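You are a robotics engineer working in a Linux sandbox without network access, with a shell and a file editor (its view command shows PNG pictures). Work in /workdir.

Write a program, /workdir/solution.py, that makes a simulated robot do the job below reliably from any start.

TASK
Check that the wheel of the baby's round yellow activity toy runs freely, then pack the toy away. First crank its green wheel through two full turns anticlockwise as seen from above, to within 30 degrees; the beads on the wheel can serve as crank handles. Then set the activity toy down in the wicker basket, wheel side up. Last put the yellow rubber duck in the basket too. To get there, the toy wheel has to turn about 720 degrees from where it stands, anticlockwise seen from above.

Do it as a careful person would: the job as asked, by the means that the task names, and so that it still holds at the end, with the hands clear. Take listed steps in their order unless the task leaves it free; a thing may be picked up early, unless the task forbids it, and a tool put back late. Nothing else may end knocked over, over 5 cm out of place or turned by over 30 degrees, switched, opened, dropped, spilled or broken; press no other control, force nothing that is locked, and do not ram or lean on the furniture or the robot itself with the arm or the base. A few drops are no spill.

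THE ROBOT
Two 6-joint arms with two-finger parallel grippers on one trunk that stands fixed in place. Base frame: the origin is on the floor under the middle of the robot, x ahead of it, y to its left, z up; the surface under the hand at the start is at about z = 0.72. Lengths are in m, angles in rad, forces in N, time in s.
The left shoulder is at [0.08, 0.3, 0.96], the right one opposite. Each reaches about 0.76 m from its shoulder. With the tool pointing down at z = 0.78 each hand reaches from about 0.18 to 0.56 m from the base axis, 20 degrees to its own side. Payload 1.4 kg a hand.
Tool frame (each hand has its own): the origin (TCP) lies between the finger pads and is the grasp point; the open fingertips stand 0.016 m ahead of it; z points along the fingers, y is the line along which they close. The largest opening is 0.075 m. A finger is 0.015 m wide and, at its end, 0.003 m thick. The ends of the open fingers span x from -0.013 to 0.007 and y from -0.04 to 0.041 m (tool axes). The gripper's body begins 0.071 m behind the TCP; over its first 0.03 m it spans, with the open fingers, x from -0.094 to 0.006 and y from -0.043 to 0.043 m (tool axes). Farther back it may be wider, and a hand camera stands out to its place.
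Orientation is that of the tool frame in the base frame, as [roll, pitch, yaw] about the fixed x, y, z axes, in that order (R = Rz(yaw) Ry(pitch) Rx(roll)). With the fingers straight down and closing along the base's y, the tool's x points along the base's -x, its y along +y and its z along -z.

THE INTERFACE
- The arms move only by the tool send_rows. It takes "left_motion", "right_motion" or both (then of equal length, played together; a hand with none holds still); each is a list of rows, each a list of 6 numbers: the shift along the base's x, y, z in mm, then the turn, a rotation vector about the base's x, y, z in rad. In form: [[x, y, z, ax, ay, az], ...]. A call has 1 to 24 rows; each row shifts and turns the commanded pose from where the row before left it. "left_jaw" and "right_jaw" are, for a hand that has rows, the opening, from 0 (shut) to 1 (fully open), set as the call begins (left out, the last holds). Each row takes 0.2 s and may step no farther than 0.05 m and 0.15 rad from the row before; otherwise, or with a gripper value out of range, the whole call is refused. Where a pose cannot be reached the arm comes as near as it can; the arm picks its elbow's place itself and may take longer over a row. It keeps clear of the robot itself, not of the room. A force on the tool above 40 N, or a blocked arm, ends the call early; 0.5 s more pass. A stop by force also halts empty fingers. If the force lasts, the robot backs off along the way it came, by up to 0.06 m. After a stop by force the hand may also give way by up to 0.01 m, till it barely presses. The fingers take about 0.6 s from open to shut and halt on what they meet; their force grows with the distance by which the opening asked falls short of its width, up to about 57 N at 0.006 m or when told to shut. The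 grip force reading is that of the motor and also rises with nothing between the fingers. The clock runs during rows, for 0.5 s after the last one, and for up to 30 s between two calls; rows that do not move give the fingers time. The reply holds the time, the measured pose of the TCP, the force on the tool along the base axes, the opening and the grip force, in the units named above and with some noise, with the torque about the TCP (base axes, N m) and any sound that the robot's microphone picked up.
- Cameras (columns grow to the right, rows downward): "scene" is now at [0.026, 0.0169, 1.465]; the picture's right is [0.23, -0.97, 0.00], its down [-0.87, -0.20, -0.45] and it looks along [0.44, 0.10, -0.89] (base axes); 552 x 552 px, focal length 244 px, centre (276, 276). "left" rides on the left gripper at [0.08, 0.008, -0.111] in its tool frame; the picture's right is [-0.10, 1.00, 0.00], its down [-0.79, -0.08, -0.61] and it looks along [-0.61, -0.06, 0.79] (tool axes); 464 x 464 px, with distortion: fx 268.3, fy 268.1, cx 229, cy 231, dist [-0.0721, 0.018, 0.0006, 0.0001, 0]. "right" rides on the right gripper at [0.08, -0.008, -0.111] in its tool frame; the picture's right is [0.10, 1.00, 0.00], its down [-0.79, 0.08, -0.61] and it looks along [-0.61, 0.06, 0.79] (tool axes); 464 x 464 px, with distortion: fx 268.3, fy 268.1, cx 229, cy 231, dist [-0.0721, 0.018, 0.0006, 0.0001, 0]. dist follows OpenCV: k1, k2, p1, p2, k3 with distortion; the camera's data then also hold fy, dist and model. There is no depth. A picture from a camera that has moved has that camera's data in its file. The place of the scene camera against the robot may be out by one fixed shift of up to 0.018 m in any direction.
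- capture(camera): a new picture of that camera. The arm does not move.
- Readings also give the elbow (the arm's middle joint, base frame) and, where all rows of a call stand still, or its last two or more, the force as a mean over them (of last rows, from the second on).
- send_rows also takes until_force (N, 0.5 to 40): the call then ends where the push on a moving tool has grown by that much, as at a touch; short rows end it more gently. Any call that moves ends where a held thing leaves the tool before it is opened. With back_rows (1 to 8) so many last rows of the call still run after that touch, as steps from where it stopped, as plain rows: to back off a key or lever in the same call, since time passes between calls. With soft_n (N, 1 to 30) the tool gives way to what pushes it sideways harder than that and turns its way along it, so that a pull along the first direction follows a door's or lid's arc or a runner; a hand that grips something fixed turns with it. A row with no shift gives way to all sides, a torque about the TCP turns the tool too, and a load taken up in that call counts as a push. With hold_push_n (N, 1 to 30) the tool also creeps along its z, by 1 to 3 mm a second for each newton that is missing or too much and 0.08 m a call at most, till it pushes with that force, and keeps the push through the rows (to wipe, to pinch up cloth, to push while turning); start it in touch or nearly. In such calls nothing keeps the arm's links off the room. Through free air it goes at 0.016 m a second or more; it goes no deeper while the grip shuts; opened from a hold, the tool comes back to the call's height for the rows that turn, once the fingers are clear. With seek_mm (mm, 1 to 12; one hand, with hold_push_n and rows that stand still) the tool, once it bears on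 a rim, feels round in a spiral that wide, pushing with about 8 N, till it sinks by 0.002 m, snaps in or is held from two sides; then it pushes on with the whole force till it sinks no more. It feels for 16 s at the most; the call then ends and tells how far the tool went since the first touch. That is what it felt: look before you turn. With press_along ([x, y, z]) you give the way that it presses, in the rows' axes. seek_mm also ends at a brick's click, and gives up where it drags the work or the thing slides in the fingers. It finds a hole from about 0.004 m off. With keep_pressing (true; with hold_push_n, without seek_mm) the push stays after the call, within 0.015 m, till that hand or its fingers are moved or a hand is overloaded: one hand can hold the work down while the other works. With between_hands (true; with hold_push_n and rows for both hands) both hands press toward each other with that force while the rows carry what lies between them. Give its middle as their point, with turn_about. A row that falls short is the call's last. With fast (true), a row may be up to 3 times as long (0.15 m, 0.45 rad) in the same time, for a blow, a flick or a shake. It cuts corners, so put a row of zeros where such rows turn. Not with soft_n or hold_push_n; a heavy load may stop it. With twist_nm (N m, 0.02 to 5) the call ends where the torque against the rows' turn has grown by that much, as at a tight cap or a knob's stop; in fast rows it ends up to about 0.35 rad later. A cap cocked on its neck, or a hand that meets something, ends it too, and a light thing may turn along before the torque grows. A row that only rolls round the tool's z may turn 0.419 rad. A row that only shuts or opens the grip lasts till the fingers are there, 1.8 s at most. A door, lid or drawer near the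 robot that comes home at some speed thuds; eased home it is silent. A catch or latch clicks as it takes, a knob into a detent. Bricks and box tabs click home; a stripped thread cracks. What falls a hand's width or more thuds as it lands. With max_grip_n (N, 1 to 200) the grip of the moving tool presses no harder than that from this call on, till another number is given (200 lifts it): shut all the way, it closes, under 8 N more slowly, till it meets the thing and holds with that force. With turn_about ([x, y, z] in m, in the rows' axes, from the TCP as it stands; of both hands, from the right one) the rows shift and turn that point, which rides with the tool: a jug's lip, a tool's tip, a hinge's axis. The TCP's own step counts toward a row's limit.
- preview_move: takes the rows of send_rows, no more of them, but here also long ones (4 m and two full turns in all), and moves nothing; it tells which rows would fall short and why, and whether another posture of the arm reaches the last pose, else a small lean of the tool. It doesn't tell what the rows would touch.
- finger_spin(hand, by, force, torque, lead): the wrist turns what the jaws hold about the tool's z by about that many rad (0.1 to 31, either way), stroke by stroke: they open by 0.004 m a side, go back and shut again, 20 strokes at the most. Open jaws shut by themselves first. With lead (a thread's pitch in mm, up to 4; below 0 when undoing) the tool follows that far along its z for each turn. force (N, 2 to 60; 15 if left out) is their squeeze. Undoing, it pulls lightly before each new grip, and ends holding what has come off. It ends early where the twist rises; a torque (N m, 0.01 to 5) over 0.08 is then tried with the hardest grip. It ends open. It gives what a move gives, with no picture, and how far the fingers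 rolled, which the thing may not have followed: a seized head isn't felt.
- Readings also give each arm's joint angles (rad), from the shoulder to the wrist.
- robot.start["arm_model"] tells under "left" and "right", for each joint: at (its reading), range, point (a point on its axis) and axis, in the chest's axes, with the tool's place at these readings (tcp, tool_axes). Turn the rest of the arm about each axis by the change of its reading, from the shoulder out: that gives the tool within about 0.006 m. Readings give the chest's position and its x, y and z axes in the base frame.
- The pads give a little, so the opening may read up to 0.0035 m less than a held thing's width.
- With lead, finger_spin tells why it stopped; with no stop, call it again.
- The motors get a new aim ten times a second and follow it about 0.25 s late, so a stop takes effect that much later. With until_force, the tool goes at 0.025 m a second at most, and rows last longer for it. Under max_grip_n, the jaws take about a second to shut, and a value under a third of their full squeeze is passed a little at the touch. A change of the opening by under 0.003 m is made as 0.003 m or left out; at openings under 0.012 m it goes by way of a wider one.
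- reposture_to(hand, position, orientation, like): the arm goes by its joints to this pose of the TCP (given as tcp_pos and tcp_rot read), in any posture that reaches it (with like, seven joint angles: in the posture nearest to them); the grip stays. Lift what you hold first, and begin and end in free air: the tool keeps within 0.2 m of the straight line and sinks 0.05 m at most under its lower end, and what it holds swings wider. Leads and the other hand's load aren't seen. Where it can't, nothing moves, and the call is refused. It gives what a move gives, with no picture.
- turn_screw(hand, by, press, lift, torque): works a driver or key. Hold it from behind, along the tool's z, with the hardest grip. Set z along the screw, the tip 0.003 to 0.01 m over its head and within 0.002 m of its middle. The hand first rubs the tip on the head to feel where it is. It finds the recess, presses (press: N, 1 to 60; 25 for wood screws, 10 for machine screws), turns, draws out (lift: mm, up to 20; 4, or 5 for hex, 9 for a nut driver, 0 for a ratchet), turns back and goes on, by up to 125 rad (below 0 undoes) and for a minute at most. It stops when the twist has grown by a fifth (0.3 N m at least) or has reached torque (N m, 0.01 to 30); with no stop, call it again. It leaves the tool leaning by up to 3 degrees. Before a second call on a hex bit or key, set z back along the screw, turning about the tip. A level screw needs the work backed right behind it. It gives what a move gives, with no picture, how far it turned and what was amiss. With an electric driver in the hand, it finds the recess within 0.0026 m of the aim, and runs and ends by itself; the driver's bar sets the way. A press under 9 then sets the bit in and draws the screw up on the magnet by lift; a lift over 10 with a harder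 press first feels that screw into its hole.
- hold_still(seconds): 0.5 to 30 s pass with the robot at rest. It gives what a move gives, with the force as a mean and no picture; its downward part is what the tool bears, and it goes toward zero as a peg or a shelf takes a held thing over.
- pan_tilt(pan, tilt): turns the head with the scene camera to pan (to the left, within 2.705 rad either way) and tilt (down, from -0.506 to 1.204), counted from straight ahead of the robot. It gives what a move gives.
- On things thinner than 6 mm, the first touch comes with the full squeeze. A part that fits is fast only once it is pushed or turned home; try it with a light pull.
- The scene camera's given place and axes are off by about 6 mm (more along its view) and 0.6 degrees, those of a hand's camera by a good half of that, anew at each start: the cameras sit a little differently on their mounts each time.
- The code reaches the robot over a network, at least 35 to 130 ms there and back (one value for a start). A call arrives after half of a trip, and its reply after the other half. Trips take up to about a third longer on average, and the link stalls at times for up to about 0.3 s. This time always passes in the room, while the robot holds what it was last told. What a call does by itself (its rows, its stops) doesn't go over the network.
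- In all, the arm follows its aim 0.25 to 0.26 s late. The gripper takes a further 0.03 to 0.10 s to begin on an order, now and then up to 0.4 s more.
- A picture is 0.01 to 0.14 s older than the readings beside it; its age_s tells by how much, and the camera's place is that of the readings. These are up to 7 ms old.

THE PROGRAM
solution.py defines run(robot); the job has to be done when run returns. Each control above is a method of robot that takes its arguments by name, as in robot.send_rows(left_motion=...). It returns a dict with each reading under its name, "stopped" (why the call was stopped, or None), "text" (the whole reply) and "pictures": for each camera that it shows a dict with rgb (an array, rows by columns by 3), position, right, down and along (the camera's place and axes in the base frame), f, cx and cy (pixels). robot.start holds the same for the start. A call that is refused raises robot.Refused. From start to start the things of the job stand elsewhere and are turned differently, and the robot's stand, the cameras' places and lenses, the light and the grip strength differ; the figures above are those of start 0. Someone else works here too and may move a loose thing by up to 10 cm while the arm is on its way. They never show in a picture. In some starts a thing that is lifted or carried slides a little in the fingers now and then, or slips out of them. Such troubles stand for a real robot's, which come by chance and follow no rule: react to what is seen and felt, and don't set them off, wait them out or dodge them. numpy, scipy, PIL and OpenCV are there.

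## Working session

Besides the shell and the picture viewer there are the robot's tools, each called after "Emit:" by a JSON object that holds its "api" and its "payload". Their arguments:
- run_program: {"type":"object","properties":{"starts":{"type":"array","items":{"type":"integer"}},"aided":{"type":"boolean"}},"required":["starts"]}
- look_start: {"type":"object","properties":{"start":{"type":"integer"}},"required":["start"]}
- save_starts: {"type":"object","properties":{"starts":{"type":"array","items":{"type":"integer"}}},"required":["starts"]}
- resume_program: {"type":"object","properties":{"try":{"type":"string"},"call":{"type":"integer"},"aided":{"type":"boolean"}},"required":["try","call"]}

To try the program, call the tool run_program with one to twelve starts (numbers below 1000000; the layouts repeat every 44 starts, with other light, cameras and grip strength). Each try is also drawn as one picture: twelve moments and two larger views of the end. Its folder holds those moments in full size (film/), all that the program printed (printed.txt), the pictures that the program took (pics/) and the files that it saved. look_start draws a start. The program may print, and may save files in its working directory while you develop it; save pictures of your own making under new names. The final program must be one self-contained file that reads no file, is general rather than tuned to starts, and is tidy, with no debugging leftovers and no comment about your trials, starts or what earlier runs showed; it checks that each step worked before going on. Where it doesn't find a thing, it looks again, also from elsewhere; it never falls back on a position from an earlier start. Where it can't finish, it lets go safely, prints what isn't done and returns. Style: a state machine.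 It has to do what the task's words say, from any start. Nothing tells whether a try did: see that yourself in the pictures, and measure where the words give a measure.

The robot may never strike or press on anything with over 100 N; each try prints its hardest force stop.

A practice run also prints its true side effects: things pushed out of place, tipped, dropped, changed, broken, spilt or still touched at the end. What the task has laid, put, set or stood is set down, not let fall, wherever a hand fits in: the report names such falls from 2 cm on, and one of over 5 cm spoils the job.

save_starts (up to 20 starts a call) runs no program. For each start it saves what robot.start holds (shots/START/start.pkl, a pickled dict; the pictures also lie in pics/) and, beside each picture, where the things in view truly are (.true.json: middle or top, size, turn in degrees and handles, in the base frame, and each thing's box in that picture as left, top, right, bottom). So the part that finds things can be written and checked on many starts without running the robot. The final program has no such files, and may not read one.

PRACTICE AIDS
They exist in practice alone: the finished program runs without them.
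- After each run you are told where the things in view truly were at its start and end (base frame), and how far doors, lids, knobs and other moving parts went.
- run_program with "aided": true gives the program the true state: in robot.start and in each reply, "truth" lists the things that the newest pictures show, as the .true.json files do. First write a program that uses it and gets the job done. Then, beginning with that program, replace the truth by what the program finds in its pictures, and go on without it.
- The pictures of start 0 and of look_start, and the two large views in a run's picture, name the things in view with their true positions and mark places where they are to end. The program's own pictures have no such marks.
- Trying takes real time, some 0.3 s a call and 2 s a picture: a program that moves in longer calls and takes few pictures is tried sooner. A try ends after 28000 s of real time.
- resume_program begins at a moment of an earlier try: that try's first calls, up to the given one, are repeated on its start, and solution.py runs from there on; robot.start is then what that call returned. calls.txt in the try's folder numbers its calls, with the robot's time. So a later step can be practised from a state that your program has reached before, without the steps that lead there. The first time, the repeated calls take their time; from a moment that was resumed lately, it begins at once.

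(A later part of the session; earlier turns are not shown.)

```bash
cd /workdir && ls && cat build.sh && wc -l src/*.py && ls runs 2>/dev/null | tail -5
```

```text
build.sh
dev
pics
runs
shots
solution.py
src
src_024
start0
view
#!/bin/bash
cd /workdir; cat src/*.py > solution.py; [ "$1" = dev ] && cat dev/trace.py >> solution.py; python3 -c "import ast;ast.parse(open('solution.py').read())"; wc -l solution.py
   68 src/00_head.py
   89 src/10_geometry.py
  150 src/20_view.py
  139 src/30_toy.py
  159 src/35_duck.py
   96 src/40_basket.py
  197 src/50_things.py
  206 src/60_arm.py
  214 src/70_plan.py
  387 src/80_job.py
 1705 total
028_start150
028_start153
028_start155
028_start162
028_start4
```

```bash
cd /workdir && cat src/00_head.py src/10_geometry.py src/20_view.py src/30_toy.py
```

```text
"""Crank the activity toy's wheel twice round, then pack the toy and the rubber duck into the basket."""
from dataclasses import dataclass
from functools import cached_property
from itertools import chain

import cv2
import numpy as np
from scipy.ndimage import map_coordinates, maximum_filter1d
from scipy.spatial.transform import Rotation

UP = np.array([0.0, 0.0, 1.0])
FINGERS_DOWN = np.diag([-1.0, 1.0, -1.0])
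TABLE_Z = 0.72

WHEEL_GOAL = np.radians(720)
MAX_STEPS, MAX_SETBACKS = 300, 14

# The toy, in its own frame: the origin is on its underside, below the wheel's axle.
TOY_TOP = 0.033
WHEEL_CENTRE = np.array([0.0, 0.0, 0.0378])
WHEEL_RADIUS = 0.028
BEAD_CIRCLE, BEAD_Z = 0.0171, 0.0456
KEYS = np.array([[-0.045, -0.036, 0.0339], [0.045, -0.036, 0.0339]])
KEY_RADIUS = 0.0105
LABEL = np.array([[-0.035, 0.037, 0.0335], [0.035, 0.037, 0.0335], [0.035, 0.067, 0.0335], [-0.035, 0.067, 0.0335]])

# The basket: the origin is on its underside, in the middle, and x runs along its length.
BASKET_HEIGHT, BASKET_FLOOR = 0.13, 0.008
RIM_HALF, RIM_CORNER, RIM_TUBE = np.array([0.18, 0.125]), 0.033, 0.008
FOOT_HALF, FOOT_CORNER = np.array([0.1575, 0.1025]), 0.02
FLOOR_HALF = np.array([0.151, 0.096])

# The duck as ellipsoids (centre, radii): head, beak, body, rump, wings. The origin is on its underside, x ahead.
DUCK = np.array([[0.0161, 0, 0.0542, 0.0214, 0.0215, 0.021], [0.0371, 0, 0.0516, 0.0054, 0.0135, 0.0046],
                 [-0.0059, 0, 0.0208, 0.0358, 0.0345, 0.0246], [-0.0275, 0, 0.0248, 0.0167, 0.0281, 0.016],
                 [-0.0013, 0.0327, 0.0261, 0.014, 0.0035, 0.0091], [-0.0013, -0.0327, 0.0261, 0.014, 0.0035, 0.0091]])
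DUCK_HEAD, DUCK_MIDDLE, DUCK_AREA = DUCK[0, :3], np.array([0.0, 0.0, 0.031]), 0.004

# A finger as its hand's camera sees it: tool x, y beyond the pad's face, tool z.
FINGER_OUTLINE = np.array([[-0.0308, 0, -0.019], [-0.0068, 0, 0.0142], [0.0055, 0, 0.0157],
                           [0.005, 0.0035, 0.0183], [0.007, 0.0058, -0.005], [0.008, 0.0095, -0.022]])

# The robot's build.
SHOULDER = np.array([0.02, 0.96])
UPPER_ARM, FOREARM, FOREARM_BEND, WRIST_LINK = 0.264, 0.2523, 0.2406, 0.074
ROLL_AXIS, WRIST = np.array([-0.044, 0.0, 0.0]), np.array([-0.044, 0.0, -0.1664])
PLATE_MIDDLE, PLATE_HALF = np.array([0.035, 0.0, 0.86]), np.array([0.13, 0.44, 0.02])
HAND_CAMERA, FULL_OPENING, LOAD_SAG = np.array([0.08, 0.0, -0.111]), 0.075, 0.015

# The hand's bearings that are weighed up, its tilts for cranking, and how far behind a grip it stops to look.
GRIP_YAWS, CRANK_TILTS = np.radians(np.arange(-180, 180, 10)), np.radians([0, 8, 16, 24])
HOVER = 0.065

# To keep the toy's body still while cranking, the fingertips grip higher than for carrying and bear down on the wheel.
CRANK_RISE, CRANK_PRESS = 0.0011, 0.003


class Setback(Exception):
    """A step did not work out."""


@dataclass
class Sighting:
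    pose: "Pose"
    quality: float
    dial: float = 0.0


# ---------------------------------------------------------------- geometry

def turn(vector):
    """Rotation matrices of rotation vectors of any shape."""
    vector = np.array(vector, float)
    return Rotation.from_rotvec(vector.reshape(-1, 3)).as_matrix().reshape(vector.shape + (3,))


def yawed(angle):
    return turn(np.multiply.outer(angle, UP))


def rotvec(matrix):
    return Rotation.from_matrix(matrix).as_rotvec()


def righting(direction):
    """The shortest turn, as a rotation vector, that makes this direction point up."""
    return unit(np.cross(direction, UP)) * np.arccos(np.clip(direction[2], -1, 1))


def wrap(angle):
    return (angle + np.pi) % (2 * np.pi) - np.pi


def unit(vectors):
    return vectors / (np.linalg.norm(vectors, axis=-1, keepdims=True) + 1e-12)


def circle(count):
    angles = (np.arange(count) + 0.5) * 2 * np.pi / count
    return np.stack([np.cos(angles), np.sin(angles)], -1)


def tool_axes(yaw, tilt):
    """Fingers down, leaning by `tilt` toward the bearing `yaw`, with the jaws level."""
    return yawed(yaw) @ turn(np.multiply.outer(tilt, [0.0, -1.0, 0.0])) @ FINGERS_DOWN


class Pose:
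    """A rigid placement: position p and axes R."""

    def __init__(self, p, R=np.eye(3)):
        self.p, self.R = np.array(p, float), np.array(R, float)

    def __mul__(self, other):
        return Pose(self.apply(other.p), self.R @ other.R)

    def apply(self, points):
        return np.asarray(points) @ self.R.T + self.p

    def local(self, points):
        return (np.asarray(points) - self.p) @ self.R

    def inverse(self):
        return Pose(-self.p @ self.R, self.R.T)

    def shifted(self, shift):
        return Pose(self.p + shift, self.R)

    def turned(self, vector, about):
        R = turn(vector)
        return Pose(about + R @ (self.p - about), R @ self.R)

    def backed(self, distance):
        return Pose(self.p - distance * self.R[:, 2], self.R)

    def toward(self, other, share):
        R = turn(share * rotvec(other.R @ self.R.T)) @ self.R
        return Pose(self.p + share * (other.p - self.p), R)

    def apart(self, other):
        """The distance and the angle to another pose."""
        return np.linalg.norm(other.p - self.p), np.linalg.norm(rotvec(other.R @ self.R.T))

    def within(self, other, tolerance):
        """Whether another pose is nearer than the three tolerances: sideways, in height and in angle."""
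        shift = other.p - self.p
        return (np.array([np.hypot(*shift[:2]), abs(shift[2]), self.apart(other)[1]]) < tolerance).all()

    @property
    def yaw(self):
        return np.arctan2(self.R[1, 0] - self.R[0, 1], self.R[0, 0] + self.R[1, 1])

    @property
    def lean(self):
        return np.arccos(np.clip(self.R[2, 2], -1, 1))


# ---------------------------------------------------------------- pictures

class View:
    """One picture with its camera; `mount_shift` corrects the camera's place along its own axes."""

    def __init__(self, picture, mount_shift=np.zeros(3)):
        self.rgb = np.asarray(picture["rgb"], np.float32)
        axes = np.array([picture["right"], picture["down"], picture["along"]], float).T
        self.given = Pose(picture["position"], turn(rotvec(axes)))
        self.pose = self.given * Pose(mount_shift)
        self.focal = np.array([picture["f"], picture.get("fy", picture["f"])])
        self.centre = np.array([picture["cx"], picture["cy"]])
        self.radial = np.asarray(picture.get("dist", [0.0, 0.0]), float)[:2]

    def _stretch(self, xy):
        square = np.minimum((xy * xy).sum(-1, keepdims=True), 2.5)
        return 1 + self.radial[0] * square + self.radial[1] * square ** 2

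    def project(self, points):
        seen = self.pose.local(points)
        xy = seen[..., :2] / np.maximum(seen[..., 2:], 1e-3)
        return xy * self._stretch(xy) * self.focal + self.centre

    def rays(self, pixels):
        xy = bent = (np.asarray(pixels, float) - self.centre) / self.focal
        for _ in range(5):
            xy = bent / self._stretch(xy)
        return unit(np.concatenate([xy, np.ones_like(xy[..., :1])], -1)) @ self.pose.R.T

    def on_level(self, pixels, z):
        """Where the rays through these pixels meet the level plane at height z."""
        rays = self.rays(pixels)
        return self.pose.p + rays * (z - self.pose.p[2]) / np.minimum(rays[..., 2:], -1e-3)

    def holds(self, pixels, border=1):
        return ((pixels >= border) & (pixels <= np.array(self.rgb.shape[1::-1]) - 1 - border)).all(-1)

    @cached_property
    def balanced(self):
        """The picture with the colour cast of the pale surfaces taken out."""
        rgb = cv2.GaussianBlur(self.rgb, (0, 0), 0.6)
        high, low = rgb.max(-1), rgb.min(-1)
        pale = (high > 110) & (high < 250) & (low > 0.72 * high)
        if pale.sum() < 0.04 * pale.size:
            return rgb
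        cast = np.median(rgb[pale] / rgb[pale].mean(-1, keepdims=True), 0)
        return (rgb / cast).astype(np.float32)

    @cached_property
    def colours(self):
        """Masks of the colours that the things of the job have."""
        hue, sat, val = cv2.split(cv2.cvtColor(self.balanced / 255, cv2.COLOR_RGB2HSV))
        shaded_yellow = (hue > 40) & (hue < 60) & (sat > 0.55) & (hue + 40 * sat > 68) & (val > 0.2)
        masks = {
            "yellow": (hue > 40) & (hue < 72) & (sat > 0.35) & ((sat + val > 1.3) | shaded_yellow),
            "glare": (hue > 48) & (hue < 72) & (sat > 0.2) & (val > 0.9),
            "green": (hue > 95) & (hue < 162) & (sat > 0.3) & (val > 0.15),
            "red": ((hue < 16) | (hue > 335)) & (sat > 0.45) & (val > 0.25),
            "beak": ((hue < 26) | (hue > 345)) & (sat > 0.62) & (sat + val > 1.05),
            "blue": (hue > 195) & (hue < 255) & (sat > 0.4) & (val > 0.18),
            "pale": (sat < 0.33) & (val > 0.42),
            "vivid": ((hue < 10) | (hue > 85)) & (sat > 0.35) & (val > 0.15),
            "dark": (sat < 0.3) & (val < 0.36),
            "wicker": (hue > 15) & (hue < 50) & (sat > 0.25) & (sat + val < 1.5) & (val > 0.1) & ~shaded_yellow,
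        }
        return {name: mask.astype(np.float32) for name, mask in masks.items()}


def sample(image, pixels):
    """Bilinear values of an image at pixel positions of any shape; 0 outside."""
    where = [pixels[..., 1], pixels[..., 0]]
    if image.ndim == 2:
        return map_coordinates(image, where, order=1)
    return np.stack([map_coordinates(image[..., k], where, order=1) for k in range(3)], -1)


def blobs(mask, least):
    """Pixel lists (column, row) of the connected patches of a mask, the largest first."""
    _, labels, stats, _ = cv2.connectedComponentsWithStats((mask > 0).astype(np.uint8))
    order = [k for k in np.argsort(-stats[:, cv2.CC_STAT_AREA]) if k and stats[k, cv2.CC_STAT_AREA] >= least]
    return [np.argwhere(labels == k)[:, ::-1].astype(np.float32) for k in order[:25]]


def outward(pixels, ahead):
    """Unit normals of an outline that runs from `pixels` to `ahead`."""
    step = ahead - pixels
    return unit(np.stack([-step[..., 1], step[..., 0]], -1))


def find_edges(view, image, pixels, normals, reach, least):
    """The steepest fall of `image` along each normal within `reach` pixels, and whether it is a clear one."""
    steps = np.arange(-reach - 1.5, reach + 1.51, 0.25)
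    line = pixels[:, None] + normals[:, None] * steps[:, None]
    values = sample(image, line)
    fall = (values[:, :-12] - values[:, 12:]) * (view.holds(line[:, :-12]) & view.holds(line[:, 12:]))
    steps = steps[6:-6]
    peak, at = fall.max(1), steps[fall.argmax(1)]
    weight = np.clip(fall - 0.6 * peak[:, None], 0, None) * (abs(steps - at[:, None]) < 2)
    offset = weight @ steps / (weight.sum(1) + 1e-9)
    return pixels + normals * offset[:, None], (peak > least) & (abs(at) < reach)


def fit_edges(project, edges, normals, spread, tolerance, start=None):
    """Parameters, held near 0 by their `spread`, that put project(parameters) on the edges; and the misses left."""
    spread = np.asarray(spread, float)
    x = np.zeros(len(spread)) if start is None else start / spread

    def misses(scaled):
        return ((project(scaled * spread) - edges) * normals).sum(-1)

    for _ in range(2):
        miss = misses(x)
        slope = np.stack([(misses(x + 1e-3 * e) - miss) / 1e-3 for e in np.eye(len(x))], 1)
        step = np.zeros(len(x))
        for width in (4 * tolerance, 2 * tolerance, tolerance, tolerance):
            weight = 1 / (1 + ((miss + slope @ step) / width) ** 2) ** 2 / tolerance ** 2
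            normal = slope.T @ (slope * weight[:, None]) + np.eye(len(x))
            step = -np.linalg.solve(normal, slope.T @ (weight * miss) + x)
        x = x + step
    return x * spread, misses(x)


def camera_shift(view, tool_in_camera, gap):
    """How far a hand camera sits from its given place, judged by the outline of the fingers; None if unclear."""
    points, ahead = [], []
    for (a, b), count in zip(zip(FINGER_OUTLINE, FINGER_OUTLINE[1:]), (10, 4, 2, 7, 6)):
        row = a + np.outer((np.arange(count) + 0.5) / count, b - a) + [0, gap / 2, 0]
        points += [row, row * [1, -1, 1]]
        ahead += [row - 1e-3 * (b - a), (row + 1e-3 * (b - a)) * [1, -1, 1]]
    tool = view.pose * tool_in_camera
    points, ahead = tool.apply(np.concatenate(points)), tool.apply(np.concatenate(ahead))

    def project(shift):
        return view.project(points - shift @ view.pose.R.T)

    normals = outward(view.project(points), view.project(ahead))
    light = cv2.GaussianBlur(view.rgb[..., :2].mean(-1), (0, 0), 0.7)
    grid = np.stack(np.meshgrid(np.arange(-9, 10), np.arange(-9, 10), np.arange(-9, 10) * 1.8), -1)
    grid = grid.reshape(-1, 1, 3) * 1e-3
    pixels, shade = project(grid), np.log(light + 20)
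    contrast = np.clip(sample(shade, pixels + 2 * normals) - sample(shade, pixels - 2 * normals), -0.5, 0.5)
    shift = grid[contrast.mean(1).argmax(), 0]
    for reach in (3, 2):
        edges, clear = find_edges(view, -light, project(shift), normals, reach, 20)
        if clear.mean() < 0.7:
            return None
        shift, miss = fit_edges(lambda s: project(s)[clear], edges[clear], normals[clear], [0.02] * 3, 0.7, shift)
    return shift if (abs(miss) < 0.8).sum() > 0.7 * len(points) else None


# ---------------------------------------------------------------- seeing the toy

def slab_outline(eye, centre, radius, half_height, squareness, flatness, count):
    """The outline, seen from `eye`, of a rounded slab (a superellipsoid)."""
    ring = circle(count)
    ring /= (abs(ring) ** squareness).sum(1, keepdims=True) ** (1 / squareness)
    side = np.stack([np.cos(np.linspace(-1.5, 1.5, 161)), np.sin(np.linspace(-1.5, 1.5, 161))], 1)
    side /= (abs(side) ** flatness).sum(1, keepdims=True) ** (1 / flatness)
    sight = (eye - centre) / [radius, radius, half_height]
    across = np.sign(ring) * abs(ring) ** (squareness - 1) @ sight[:2]
    facing = np.outer(across, side[:, 0] ** (flatness - 1))
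    facing += sight[2] * np.sign(side[:, 1]) * abs(side[:, 1]) ** (flatness - 1)
    rim = side[np.argmax(facing > 1, 1)]
    return centre + np.c_[ring * rim[:, :1] * radius, rim[:, 1] * half_height]


def ball_outline(eye, centre, radius, count):
    sight = unit(eye - centre)
    first = unit(np.cross([0.0, 1.0, 0.0], sight))
    return centre + radius * circle(count) @ [first, np.cross(sight, first)]


def bead_centres(dial):
    """The red, the blue and the white bead in the toy's frame, for wheel angles of any shape."""
    angles = np.add.outer(dial, np.arange(3) * 2 * np.pi / 3)
    return np.stack([BEAD_CIRCLE * np.cos(angles), BEAD_CIRCLE * np.sin(angles), np.full_like(angles, BEAD_Z)], -1)


def toy_outlines(eye, dial):
    """Outlines of the toy's parts: (name, points, points a little further on, colour mix that falls outward)."""
    loops = [("body", slab_outline(eye, np.array([0, 0.002, 0.0165]), 0.0863, 0.0165, 2.48, 3.8, 90), (0.5, 0.5, -1)),
             ("wheel", slab_outline(eye, WHEEL_CENTRE, 0.0283, 0.0054, 2, 3, 48), (-1, 1, 0))]
    loops += [("key", slab_outline(eye, key, KEY_RADIUS, 0.004, 2, 3, 20), (1, -1, 0)) for key in KEYS]
    loops += [("bead", ball_outline(eye, bead, 0.0057, 12), mix)
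              for bead, mix in zip(bead_centres(dial), ((1, -1, 0), (0, -1, 1), (0.5, 0, 0.5)))]
    parts = [(name, loop, loop + 0.01 * (np.roll(loop, -1, 0) - np.roll(loop, 1, 0)), mix) for name, loop, mix in loops]
    for a, b in zip(LABEL, np.roll(LABEL, -1, 0)):
        row = a + np.outer(np.linspace(0.1, 0.9, 12), b - a)
        parts.append(("label", row, row + 0.01 * (b - a), (0, 0, 1)))
    return parts


def match_toy(view, centre, axes):
    """The best turn of the toy and of its wheel about a wheel centre: (score, pose, dial)."""
    colours, angles = view.colours, np.radians(np.arange(0, 360, 4))
    spot = np.c_[np.r_[[[0, 0]], circle(6)], np.zeros(7)]
    turns = axes @ yawed(angles)

    def share(colour, points):
        placed = centre + np.einsum("aij,pj->api", turns, points - WHEEL_CENTRE)
        return sample(colours[colour], view.project(placed)).mean(1)

    keys = np.concatenate([key + 0.006 * spot for key in KEYS])
    label = LABEL.mean(0) + (LABEL - LABEL.mean(0)) * 0.8
    label = np.r_[label, (label + np.roll(label, 1, 0)) / 2]
    score = share("red", keys) + 0.3 * (share("pale", label) - share("yellow", label))
    best = np.argmax(score + 0.3 * (np.roll(score, 1) + np.roll(score, -1)))
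    pose = Pose(centre - turns[best] @ WHEEL_CENTRE, turns[best])
    pixels = view.project(pose.apply(bead_centres(angles)[:, :, None] + 0.003 * spot))
    beads = sum(weight * sample(colours[colour], pixels[:, k]).mean(1)
                for k, (colour, weight) in enumerate((("red", 1), ("blue", 1), ("pale", 0.4))))
    beads = beads + np.roll(beads, 1) + np.roll(beads, -1)
    return score[best] + beads.max() / 7, pose, angles[beads.argmax()]


def refine_toy(view, pose, dial):
    """Fit the toy's outlines to the picture; a Sighting, or None if they do not agree with it."""
    size = view.focal[0] / np.linalg.norm(pose.p - view.pose.p) / 1000
    brightest = view.rgb.max(-1)
    for reach in (max(3, 7 * size), max(2.5, 4 * size), 3, 2):
        parts = []
        for name, part, ahead, mix in toy_outlines(pose.local(view.pose.p), dial):
            pixels = view.project(pose.apply(part))
            normal = outward(pixels, view.project(pose.apply(ahead)))
            edge, found = find_edges(view, view.rgb @ np.float32(mix), pixels, normal,
                                     reach if name in ("body", "wheel", "key") else min(reach, 3 * size + 1), 22)
            outside = sample(brightest, edge + 2.5 * normal)
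            found &= outside > (0.3 if name == "bead" else 0.45) * sample(brightest, edge - 2.5 * normal)
            parts.append(([name] * len(part), part, edge, normal, found))
        names, points, edges, normals, clear = (np.concatenate(column) for column in zip(*parts))
        if clear.sum() < 40:
            return None
        points, on_wheel = points[clear], (names == "bead")[clear, None]

        def moved(x):
            return pose * Pose(x[:3], turn(x[3:6]))

        def project(x):
            return view.project(moved(x).apply(np.where(on_wheel, points @ yawed(x[6]).T, points)))

        x, miss = fit_edges(project, edges[clear], normals[clear], [0.02] * 3 + [0.1, 0.1, 0.3, 0.3], reach / 4)
        pose, dial = moved(x), dial + x[6]
    fitting = np.zeros(len(names), bool)
    fitting[clear] = abs(miss) < 1.0
    shares = {name: fitting[names == name].mean() for name in ("body", "wheel", "key", "bead", "label")}
    if shares["wheel"] < 0.3 or shares["bead"] < 0.2 or shares["key"] + shares["label"] < 0.5:
        return None
    return Sighting(pose, np.mean(list(shares.values())), wrap(dial))


def see_toy(view, underside, expected=None):
    """The toy in a hand camera's picture, with its underside near that height; `expected` is (pose, wheel angle)."""
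    best = refine_toy(view, *expected) if expected else None
    wheels = cv2.morphologyEx(view.colours["green"], cv2.MORPH_CLOSE, np.ones((5, 5), np.uint8))
    for blob in blobs(wheels, 150)[:6]:
        hull = cv2.convexHull(blob)[:, 0]
        middle = (hull.min(0) + hull.max(0)) / 2
        around = middle + (hull - middle) * 1.25
        if sample(view.colours["yellow"], around).mean() < 0.25:
            continue
        rays = view.rays(hull)
        distance = 2 * WHEEL_RADIUS / np.linalg.norm(rays[:, None] - rays, axis=-1).max()
        centres = [view.on_level(middle, underside + WHEEL_CENTRE[2]), view.pose.p + distance * view.rays(middle)]
        leans = [np.eye(3)] + [turn([*way, 0]) for way in np.r_[0.35 * circle(6), 0.7 * circle(10)]]
        level = [match_toy(view, centre, leans[0]) for centre in centres]
        for guesses in (level, (match_toy(view, centres[1], lean) for lean in leans[1:])):
            ranked = sorted(guesses, key=lambda guess: -guess[0])[:3]
            for _, pose, dial in ranked:
                fit = refine_toy(view, pose, dial)
                if fit and fit.quality > (best.quality if best else 0):
                    best = fit
                if best and best.quality > 0.65:
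                    return best
    return best


def spot_toy(view, underside):
    """The toy's rough pose from afar: a green wheel in the middle of a yellow disc."""
    wheels = cv2.morphologyEx(view.colours["green"], cv2.MORPH_CLOSE, np.ones((5, 5), np.uint8))
    ring, best = np.c_[circle(24), np.zeros(24)], None
    for blob in blobs(wheels, 30):
        centre = view.on_level((blob.min(0) + blob.max(0)) / 2, underside + WHEEL_CENTRE[2])
        wheel, body, beyond = (sample(view.colours[colour], view.project(centre + radius * ring)).mean()
                               for colour, radius in (("green", 0.015), ("yellow", 0.042), ("yellow", 0.13)))
        if wheel > 0.2 and body - beyond > (best.quality if best else 0.3):
            best = Sighting(match_toy(view, centre, np.eye(3))[1], body - beyond)
    return best
```

```bash
cd /workdir && cat src/35_duck.py src/40_basket.py src/50_things.py
```

```text
# ---------------------------------------------------------------- seeing the duck

def duck_parts_hit(eye, rays):
    """For rays from `eye` in the duck's frame: which of its ellipsoids each one meets."""
    sight, ways = (eye[..., None, :] - DUCK[:, :3]) / DUCK[:, 3:], unit(rays[..., None, :] / DUCK[:, 3:])
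    return (sight * sight).sum(-1) - (sight * ways).sum(-1) ** 2 < 1


def duck_outline(eye):
    """The duck's outline seen from `eye`: points, and points a little further on."""
    loops = []
    for centre, radii in zip(DUCK[:, :3], DUCK[:, 3:]):
        sight = (eye - centre) / radii
        nearness = 1 / (sight @ sight)
        loops.append(centre + radii * (sight * nearness + ball_outline(sight, 0.0, np.sqrt(1 - nearness), 36)))
    loops = np.array(loops)
    free = ~(duck_parts_hit(eye, loops - eye) & ~np.eye(len(DUCK), dtype=bool)[:, None]).any(-1)
    loops[..., 2] = np.maximum(loops[..., 2], 0)
    return loops[free], (loops + 0.01 * (np.roll(loops, -1, 1) - np.roll(loops, 1, 1)))[free]


def duck_depth(axes):
    """How far the duck reaches below its middle when it is turned like this."""
    up = axes[2]
    depth = (np.linalg.norm(DUCK[:, 3:] * up, axis=1) - (DUCK[:, :3] - DUCK_MIDDLE) @ up).max()
    return DUCK_MIDDLE[2] if up[2] > 0.98 else depth


def duck_colours(view):
    return np.max([view.colours[colour] for colour in ("yellow", "glare", "beak")], 0)


def duck_places(view, floor, covered):
    """Where the duck's middle may be, judged by the bearing and the size of the patches that have its colours."""
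    places = []
    for blob in blobs(cv2.morphologyEx(duck_colours(view) * (1 - covered), cv2.MORPH_OPEN, np.ones((3, 3))), 60):
        ray, on_floor = view.rays(blob.mean(0)), view.on_level(blob.mean(0), floor + DUCK_MIDDLE[2])
        solid_angle = len(blob) * (ray @ view.pose.R[:, 2]) ** 3 / view.focal.prod()
        by_size = view.pose.p + ray * np.sqrt(DUCK_AREA / solid_angle)
        if 0.2 < solid_angle * np.sum((on_floor - view.pose.p) ** 2) / DUCK_AREA < 3:
            places.append(on_floor)
        if ray[2] > -0.5 and abs(by_size[2] - on_floor[2]) < 0.025:
            places.append(by_size)
    return [place for place in places if np.hypot(*place[:2]) < 1.0]


def match_duck(view, middle, turns, unknown):
    """Poses of the duck near `middle` that explain the picture's colours, the best first: (score, pose)."""
    eye, cell = view.pose.p, 0.004
    sight = unit(middle - eye)
    first = unit(np.cross(view.pose.R[:, 1], sight))
    plane = np.array([first, np.cross(sight, first)]) * cell

    def grid(half):
        return middle + np.stack(np.meshgrid(*[np.arange(-half, half + 1)] * 2), -1) @ plane

    pixels = view.project(grid(24))
    beak = sample(view.colours["beak"], pixels)
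    known = view.holds(pixels) * (1 - sample(unknown, pixels))
    evidence = np.float32((2 * sample(duck_colours(view), pixels) - 1) * known)
    rays, matches = grid(15) - eye, []
    for axes in turns:
        hit = duck_parts_hit((eye - middle) @ axes + DUCK_MIDDLE, rays @ axes)
        body = np.float32(hit.any(-1))
        score = cv2.matchTemplate(evidence, 2 * body - cv2.dilate(body, np.ones((5, 5))), cv2.TM_CCORR)
        score += 2 * cv2.matchTemplate(np.float32(beak * known), np.float32(hit[..., 1]), cv2.TM_CCORR)
        row, column = np.unravel_index(score.argmax(), score.shape)
        place = middle + np.array([column - 9, row - 9]) @ plane
        matches.append((score.max() / (2 * body.sum()), Pose(place - axes @ DUCK_MIDDLE, axes)))
    return sorted(matches, key=lambda match: -match[0])


def beak_doubt(view, pose):
    """In a low view, whose outline does not tell front from back: how much the beak's colour speaks against a pose."""
    facing, _, steepness = unit(pose.local(view.pose.p) - DUCK_HEAD)
    beak = DUCK[1, :3] + [0.003, 0, 0] + np.outer(np.linspace(-0.008, 0.008, 5), [0, 1, 0])
    shown = sample(view.colours["beak"], view.project(pose.apply(beak))).mean()
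    return (steepness < 0.6) * (0.15 * shown * (facing < -0.4) + 0.08 * (1 - shown) * (facing > 0.3))


def refine_duck(view, guess, hidden, lean):
    """Fit the duck's outline, which need not show where the picture is `hidden`; `lean` is the doubt of its upright."""
    glow = view.balanced @ np.float32([0.4, 0.6, -1]) / (view.balanced @ np.float32([0.4, 0.6, 1]) + 30)
    brightest = view.rgb.max(-1)
    middle = guess.apply(DUCK_MIDDLE)
    size = view.focal[0] / np.linalg.norm(middle - view.pose.p) / 1000
    height_doubt = 0.004 + 0.025 * np.linalg.norm((middle - view.pose.p)[:2])
    x = np.zeros(6)

    def moved(x):
        return guess.turned(x[3:], middle).shifted(x[:3])

    for reach in (max(3, 6 * size), max(2.5, 4 * size), 3, 2):
        pose = moved(x)
        points, ahead = duck_outline(pose.local(view.pose.p))
        pixels = view.project(pose.apply(points))
        normals = outward(pixels, view.project(pose.apply(ahead)))
        edges, clear = find_edges(view, glow, pixels, normals, reach, 0.1)
        clear &= sample(brightest, edges + 2.5 * normals) > 0.25 * sample(brightest, edges - 2.5 * normals)
        if clear.sum() < 20:
            return None
        x, miss = fit_edges(lambda x: view.project(moved(x).apply(points[clear])), edges[clear], normals[clear],
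                            [0.02, 0.02, height_doubt, lean, lean, 0.3], max(reach / 4, 0.8), x)
    fitting = np.zeros(len(points), bool)
    fitting[clear] = abs(miss) < max(0.8, 0.8 * size)
    open_view = (sample(hidden, pixels + 2.5 * normals) < 0.5) | fitting
    quality = fitting.sum() / max(open_view.sum(), 0.6 * len(points))
    return Sighting(moved(x), quality - beak_doubt(view, moved(x)))


def toy_cover(view, toy):
    """The part of the picture that the toy fills, if its pose is known."""
    covered = np.zeros(view.rgb.shape[:2], np.float32)
    if toy is not None and view.pose.local(toy.p)[2] > 0.08:
        outline = slab_outline(toy.local(view.pose.p), np.array([0, 0.002, 0.0165]), 0.091, 0.02, 2.48, 3.8, 40)
        cv2.fillPoly(covered, [np.int32(view.project(toy.apply(outline)))], 1.0)
    return covered


def see_duck(view, floor, covered, expected=None):
    """The duck outside the covered part of a picture: where expected, else standing or else lying at that height.

    Only where it is expected may the robot's dark fingers hide a part of it, since other yellow things lie about.
    """
    unknown = np.maximum(covered, view.colours["dark"])
    near = expected and refine_duck(view, expected, unknown, 0.3 if expected.lean > 0.2 else 0.03)
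    if near and near.quality > 0.7:
        return near
    upright = yawed(np.radians(np.arange(0, 360, 15)))
    tipped = turn(np.c_[np.r_[0.8 * circle(6), 1.5 * circle(10), 2.2 * circle(6), [[np.pi, 0]]], np.zeros(23)])
    best, needed = (near, near.quality + 0.08) if near and near.quality > 0.5 else (None, 0.5)
    places = duck_places(view, floor, covered)[:5]
    for turns, lean in ((upright, 0.03), ((upright[::2, None] @ tipped).reshape(-1, 3, 3), 0.3)):
        for place in places:
            hidden = unknown if expected and np.linalg.norm(place - expected.apply(DUCK_MIDDLE)) < 0.04 else covered
            for score, pose in match_duck(view, place, turns, unknown)[:8]:
                fit = refine_duck(view, pose, hidden, lean) if score > 0.3 else None
                if fit and fit.quality > needed:
                    best, needed = fit, fit.quality
        needed = max(needed + 0.2, 0.7)
        if needed > 0.95:
            break
    return best


def spot_duck(view, covered):
    """The duck's rough pose from afar, where it is known by its standing free on the pale table."""
    patches = np.uint8(duck_colours(view) * (1 - covered) > 0)
    count, labels = cv2.connectedComponents(patches)
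    rings = cv2.dilate(np.uint16(labels), np.ones((7, 7))) * (1 - cv2.dilate(patches, np.ones((3, 3))))
    pale = np.bincount(rings.ravel(), np.maximum(view.colours["pale"], covered).ravel(), count)
    hemmed_in = pale < 0.7 * np.bincount(rings.ravel(), minlength=count)
    seen = see_duck(view, TABLE_Z, np.maximum(covered, hemmed_in[labels] * patches))
    if seen:
        middle = seen.pose.apply(DUCK_MIDDLE)
        seen.pose = seen.pose.shifted(view.on_level(view.project(middle), TABLE_Z + duck_depth(seen.pose.R)) - middle)
    return seen


# ---------------------------------------------------------------- seeing the basket

def rounded_box(half, corner, spacing):
    """Points, anticlockwise, round a level rectangle with rounded corners."""
    ways, points = np.array([[1, 0], [0, 1], [-1, 0], [0, -1], [1, 0], [0, 1]]), []
    for k in range(4):
        first, last = (ways[k] + ways[k + 1]) * (half - corner), (ways[k + 2] + ways[k + 1]) * (half - corner)
        points += list(first + corner * circle(12)[3 * k:3 * k + 3])
        points += list(np.linspace(first, last, int(2 * half[k % 2] / spacing)) + corner * ways[k + 1])
    return np.c_[points, np.zeros(len(points))]


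def basket_outline(eye):
    """The basket's outline seen from `eye`: points, and points a little further on."""
    rim = rounded_box(RIM_HALF - RIM_TUBE, RIM_CORNER - RIM_TUBE, 0.012) + (BASKET_HEIGHT - RIM_TUBE) * UP
    foot = rounded_box(FOOT_HALF, FOOT_CORNER, 0.012)
    along = [unit(np.roll(loop, -1, 0) - np.roll(loop, 1, 0)) for loop in (rim, foot)]
    points = np.r_[rim + RIM_TUBE * unit(np.cross(along[0], eye - rim)), foot]
    flat = ((points - eye)[:, :2] / (eye - points)[:, 2:]).astype(np.float32)
    hull = cv2.convexHull(flat)
    outer = np.array([cv2.pointPolygonTest(hull, point.tolist(), True) < 0.002 for point in flat])
    return points[outer], (points + 1e-3 * np.concatenate(along))[outer]


def match_basket(view, centre, reach, yaws):
    """The basket's best place on the table within `reach` of a centre: (score, pose)."""
    steps = np.linspace(-reach, reach, 13)
    shifts = np.stack(np.meshgrid(steps, steps, [0.0]), -1).reshape(-1, 1, 3)
    evidence = view.colours["wicker"] - view.colours["pale"]
    best = (-np.inf, None)
    for yaw in yaws:
        pose = Pose([centre[0], centre[1], TABLE_Z], yawed(yaw))
        outline = basket_outline(pose.local(view.pose.p))[0][::2]
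        out = unit(outline * [1, 1, 0])
        inside, outside = (sum(sample(evidence, view.project(pose.apply(outline + side * step * out) + shifts)).mean(1)
                               for step in (0.012, 0.03)) for side in (-1, 1))
        score = (inside - outside) / 4
        if score.max() > best[0]:
            best = score.max(), pose.shifted(shifts[score.argmax(), 0])
    return best


def refine_basket(view, guess, spread):
    """Fit the basket's outline to the picture; `spread` is how far the camera may be off, in m and rad."""
    red, _, blue = cv2.split(view.balanced)
    size = view.focal[0] / np.linalg.norm(guess.p + BASKET_HEIGHT * UP - view.pose.p) / 1000
    weave = cv2.getStructuringElement(cv2.MORPH_ELLIPSE, (2 * int(1 + 3 * size) + 1,) * 2)
    warmth = cv2.morphologyEx((red - blue) / (red + blue + 30), cv2.MORPH_CLOSE, weave)
    x = np.zeros(6)

    def moved(x):
        return (guess * Pose([x[0], x[1], 0], yawed(x[2]))).shifted(x[3] * UP).turned([x[4], x[5], 0], view.pose.p)

    for reach in (max(5, 24 * size), max(4, 14 * size), max(3, 6 * size), 3):
        pose = moved(x)
        points, ahead = basket_outline(pose.local(view.pose.p))
        pixels = view.project(pose.apply(points))
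        normals = outward(pixels, view.project(pose.apply(ahead)))
        edges, clear = find_edges(view, warmth, pixels, normals, reach, 0.08)
        clear &= sample(view.colours["pale"], edges + 3 * normals) > 0.5
        clear &= sample(view.colours["wicker"], edges - 2 * normals) > 0.3
        if clear.sum() < 20:
            return None
        x, miss = fit_edges(lambda x: view.project(moved(x).apply(points[clear])), edges[clear], normals[clear],
                            [0.03, 0.03, 0.2, spread[0], spread[1], spread[1]], max(reach / 4, 0.8), x)
    return Sighting(moved(x), (abs(miss) < 1.5).sum() / len(points))


def best_of(sightings):
    return max(filter(None, sightings), key=lambda sighting: sighting.quality, default=None)


def see_basket(view, expected=None):
    """The basket in the head's picture, where it is expected or anywhere else; or None."""
    wicker = cv2.morphologyEx(view.colours["wicker"], cv2.MORPH_OPEN, np.ones((3, 3), np.uint8))
    centres = [view.on_level(blob.mean(0), TABLE_Z + 0.09) for blob in blobs(wicker, 1200)[:4]]
    matches = [match_basket(view, centre, 0.09, np.radians(np.arange(0, 180, 10)))
               for centre in centres if np.hypot(*centre[:2]) < 1.0]
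    score, pose = max(matches, key=lambda match: match[0], default=(0, None))
    guesses = [pose] if score > 0.4 else []
    if expected:
        guesses += [expected, match_basket(view, expected.p, 0.1, expected.yaw + np.linspace(-0.5, 0.5, 9))[1]]
    return best_of(refine_basket(view, guess, (0.015, 0.01)) for guess in guesses)


def see_basket_near(view, rough):
    """The basket near a rough pose, in the picture of a hand that may be some degrees askew; or None."""
    guess = match_basket(view, rough.p, 0.04, rough.yaw + np.array([-0.06, 0.0, 0.06]))[1]
    askew = [guess.turned([*way, 0], view.pose.p) for way in np.r_[[[0, 0]], 0.06 * circle(6)]]
    middle = guess.apply(BASKET_HEIGHT * UP)
    guesses = [pose.shifted(view.on_level(view.project(middle), pose.apply(BASKET_HEIGHT * UP)[2])
                            - pose.apply(BASKET_HEIGHT * UP)) for pose in askew]
    best = best_of(refine_basket(view, pose, (0.01, 0.06)) for pose in guesses)
    return best if best and best.quality > 0.3 else None


# ---------------------------------------------------------------- the things and the room

class Thing:
    """Something to be carried. `pose` is where it is believed to be; None while it is lost."""

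    def __init__(self):
        self.pose, self.seen_near = None, False
        self.top_side = UP
        self.stopovers_made, self.revisions = 0, 0
        self.missed_at, self.failed_grips = [], []

    def lose(self):
        self.pose, self.seen_near = None, False

    def pinch(self):
        return self.pose.apply(self.pinch_point)

    def level_axes(self):
        """Its axes as it would rest on a level surface."""
        return turn(righting(self.pose.R @ self.top_side)) @ self.pose.R

    def grip(self, yaw, tilt):
        return Pose(*self.grips(np.asarray(yaw), np.asarray(tilt)))


class Toy(Thing):
    """The activity toy; it is cranked and carried by the rim of its wheel."""
    name = "activity toy"
    middle, radius, pinch_point = np.array([0, 0, TOY_TOP / 2]), 0.092, WHEEL_CENTRE
    opening, widths, squeeze = 0.071, (0.049, 0.061), 200
    follows_hand, turn_cost = 0.82, 1.0
    tilts, tolerance = np.radians(np.arange(0, 41, 8)), np.array([0.0025, 0.0009, 0.025])
    balls = np.r_[np.c_[slab_outline(10 * UP, middle, 0.071, 1e-3, 2.48, 2, 16), np.full(16, 0.0165)],
                  [[0, 0, 0.026, 0.026]]]

    def pinch_height(self):
        return WHEEL_CENTRE[2]

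    @staticmethod
    def level_grips(yaws, tilts):
        """Tool offsets from the pinch point, and tool axes, that keep the fingertips just off the toy's top."""
        axes = tool_axes(yaws, tilts)
        behind = np.stack([np.cos(yaws), np.sin(yaws), 0 * yaws], -1) * np.maximum(0.008 - 0.011 * tilts, 0)[..., None]
        return -behind - 0.0036 * UP - axes @ [0.006, 0, 0.016], axes

    def grips(self, yaws, tilts):
        offsets, axes = self.level_grips(yaws, tilts)
        lean = turn(-righting(self.pose.R[:, 2]))
        return self.pinch() + offsets @ lean.T, lean @ axes

    def awkwardness(self, axes):
        """Fingers that come down beside a key are avoided."""
        closing = (axes[..., 1] @ self.pose.R)[..., :2]
        return 0.6 * np.clip((abs(closing @ unit(KEYS[:, :2]).T).max(-1) - 0.93) / 0.07, 0, 1)


class Duck(Thing):
    """The rubber duck; it is carried by its head."""
    name = "rubber duck"
    middle, radius, pinch_point = DUCK_MIDDLE, 0.044, DUCK_HEAD
    opening, widths, squeeze = 0.068, (0.028, 0.07), 30
    follows_hand, turn_cost = 1.0, 0.15
    tilts, tolerance = np.radians([*range(-24, 57, 8), 60]), np.array([0.004, 0.0035, 0.06])
    balls = np.array([[*DUCK_HEAD, 0.022], [0.033, 0, 0.052, 0.011], [-0.006, 0.009, 0.025, 0.027],
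                      [-0.006, -0.009, 0.025, 0.027], [-0.02, 0, 0.024, 0.024], [0.01, 0, 0.021, 0.022]])

    def pinch_height(self):
        axes = self.level_axes()
        return duck_depth(axes) + axes[2] @ (DUCK_HEAD - DUCK_MIDDLE)

    @staticmethod
    def level_grips(yaws, tilts):
        axes = tool_axes(yaws, tilts)
        return -axes @ [-0.004, 0, 0.003], axes

    def grips(self, yaws, tilts):
        offsets, axes = self.level_grips(yaws, tilts)
        return self.pinch() + offsets, axes

    def awkwardness(self, axes):
        """The jaws are best kept off the beak and the body."""
        closing = axes[..., 1] @ self.pose.R
        return 2 * closing[..., 0] ** 2 + 8 * (closing @ unit(DUCK[2, :3] - DUCK_HEAD)) ** 2


def hand_balls(opening):
    """The hand as balls (centre in the tool's frame, radius)."""
    finger = np.array([[-0.001, 0.002, 0.010, 0.007], [-0.006, 0.003, -0.008, 0.013], [-0.004, 0.008, -0.04, 0.013],
                       [-0.032, 0.004, -0.032, 0.012], [-0.004, 0.014, -0.066, 0.013], [-0.045, 0.012, -0.062, 0.015],
                       [-0.08, 0.012, -0.068, 0.013]]) + [0, opening / 2, 0, 0]
    side = np.r_[finger, [[-0.074, 0.025, -0.088, 0.022], [-0.014, 0.025, -0.088, 0.022]]]
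    spine = [[-0.044, 0, -0.13, 0.04], [-0.044, 0, -0.18, 0.045], [-0.044, 0, -0.24, 0.04]]
    return np.r_[side, side * [1, -1, 1, 1], spine, [[0.035, 0, -0.12, 0.02], [*HAND_CAMERA, 0.03]]]


def box_distance(points, half):
    beyond = abs(points) - half
    return np.linalg.norm(np.maximum(beyond, 0), axis=-1) + np.minimum(beyond.max(-1), 0)


class Room:
    """What is known of the table and of what stands on it."""
    CELL, CORNER, CLUTTER_TOP = 0.01, np.array([-0.3, -1.0]), TABLE_Z + 0.07

    def __init__(self):
        self.toy, self.duck, self.basket = Toy(), Duck(), None
        self.clutter_distance = np.ones((201, 141), np.float32)
        self.proven = np.zeros((0, 2), np.float32)

    def map_clutter(self, view):
        """Note the other things on the table, known by their strong colours."""
        vivid = cv2.morphologyEx(view.colours["vivid"] * (1 - toy_cover(view, self.toy.pose)),
                                 cv2.MORPH_OPEN, np.ones((3, 3), np.uint8))
        vivid = cv2.morphologyEx(vivid, cv2.MORPH_CLOSE, np.ones((5, 5), np.uint8))
        cells = np.stack(np.meshgrid(np.arange(141), np.arange(201)), -1) * self.CELL + self.CORNER
        taken = np.min([sample(vivid, view.project(np.insert(cells, 2, TABLE_Z + height, -1)))
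                        for height in (0.02, 0.04)], 0) > 0.4
        taken &= box_distance(self.basket.local(np.insert(cells, 2, TABLE_Z, -1))[..., :2], RIM_HALF) > 0.02
        self.clutter_distance = cv2.distanceTransform(np.uint8(~taken), cv2.DIST_L2, 5) * self.CELL - 0.015

    def note_footprints(self):
        """Whatever has stood somewhere proves that the table reaches there."""
        points = [self.basket.apply(rounded_box(FOOT_HALF, FOOT_CORNER, 0.1))[:, :2]]
        points += [thing.pose.apply(thing.middle)[:2] + 0.8 * thing.radius * circle(12)
                   for thing in (self.toy, self.duck) if thing.pose]
        self.proven = cv2.convexHull(np.float32(np.concatenate([self.proven] + points)))[:, 0]

    def move_basket(self, seen):
        """Take over a new pose of the basket; what lies in it goes along."""
        yaw = seen.yaw if self.basket is None else self.basket.yaw + wrap(2 * (seen.yaw - self.basket.yaw)) / 2
        basket = Pose([seen.p[0], seen.p[1], TABLE_Z], yawed(yaw))
        for thing in (self.toy, self.duck):
            if self.packed(thing):
                thing.pose = basket * self.basket.inverse() * thing.pose
        self.basket = basket

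    def packed(self, thing):
        if thing.pose is None or self.basket is None:
            return False
        middle = self.basket.local(thing.pose.apply(thing.middle))
        return (abs(middle[:2]) < FLOOR_HALF).all() and middle[2] < BASKET_HEIGHT - 0.025

    def floor_under(self, thing):
        return TABLE_Z + BASKET_FLOOR * self.packed(thing)

    def basket_distance(self, points):
        local = self.basket.local(points)
        rise = np.clip(local[..., 2:] / (BASKET_HEIGHT - RIM_TUBE), 0, 1)
        inner = FLOOR_HALF + rise * (RIM_HALF - 2 * RIM_TUBE - FLOOR_HALF)
        inside = -box_distance(local[..., :2], inner - 0.018) + 0.018
        outside = box_distance(local[..., :2], RIM_HALF - RIM_CORNER) - RIM_CORNER
        return self.prism_distance(np.maximum(inside, outside), local[..., 2] - BASKET_HEIGHT)

    @staticmethod
    def prism_distance(beside, above):
        return np.hypot(np.maximum(beside, 0), np.maximum(above, 0)) + np.minimum(np.maximum(beside, above), 0)

    def clearance(self, positions, axes, balls, without=None, table=True):
        """The least distance from the balls, set at each of these poses, to anything else."""
        points = positions[..., None, :] + balls[:, :3] @ np.swapaxes(axes, -1, -2)
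        clutter = sample(self.clutter_distance - 1, (points[..., :2] - self.CORNER) / self.CELL) + 1
        distances = [box_distance(points - PLATE_MIDDLE, PLATE_HALF),
                     self.prism_distance(clutter, points[..., 2] - self.CLUTTER_TOP)]
        if table:
            distances.append(points[..., 2] - TABLE_Z)
        if self.basket:
            distances.append(self.basket_distance(points))
        for thing in (self.toy, self.duck):
            if thing.pose and thing is not without:
                beside = np.linalg.norm((points - thing.pose.apply(thing.middle))[..., :2], axis=-1) - thing.radius
                top = (thing.pose.apply(thing.balls[:, :3])[:, 2] + thing.balls[:, 3]).max()
                distances.append(self.prism_distance(beside, points[..., 2] - top))
        return (np.min(distances, 0) - balls[:, 3]).min(-1)

    def basket_spots(self, thing):
        """Pinch points for the thing on the basket's floor: the toy goes to one end, the duck where there is room."""
        if thing is self.toy:
            spots = np.array([[-0.05, 0], [0.05, 0]])
        else:
            spots = np.stack(np.meshgrid(np.arange(-0.13, 0.131, 0.01), np.arange(-0.06, 0.061, 0.015)), -1)
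        return self.basket.apply(np.insert(spots.reshape(-1, 2), 2, BASKET_FLOOR + thing.pinch_height(), -1))

    def has_room_for(self, thing):
        spots = self.basket_spots(thing)
        return np.isfinite(fit_costs(self, thing, spots)).any()

    def table_spots(self, thing):
        """Pinch points for the thing on the open table, and a cost for those near the limit of its known extent."""
        low, high = self.proven.min(0), self.proven.max(0)
        spots = np.stack(np.meshgrid(*[np.arange(a, b, 0.02) for a, b in zip(low, high)]), -1).reshape(-1, 2)
        depth = np.array([cv2.pointPolygonTest(self.proven, spot.tolist(), True) for spot in spots])
        spots = np.insert(spots, 2, TABLE_Z + thing.pinch_height(), -1)
        free = (depth > 0.03) & (box_distance(self.basket.local(spots)[:, :2], RIM_HALF) > 0.6 * thing.radius)
        free &= self.clearance(spots, np.eye(3), np.array([[0, 0, 0, 0.8 * thing.radius]]), thing, table=False) > 0
        return spots[free], (np.maximum(0.07 - depth[free], 0) / 0.03) ** 2
```

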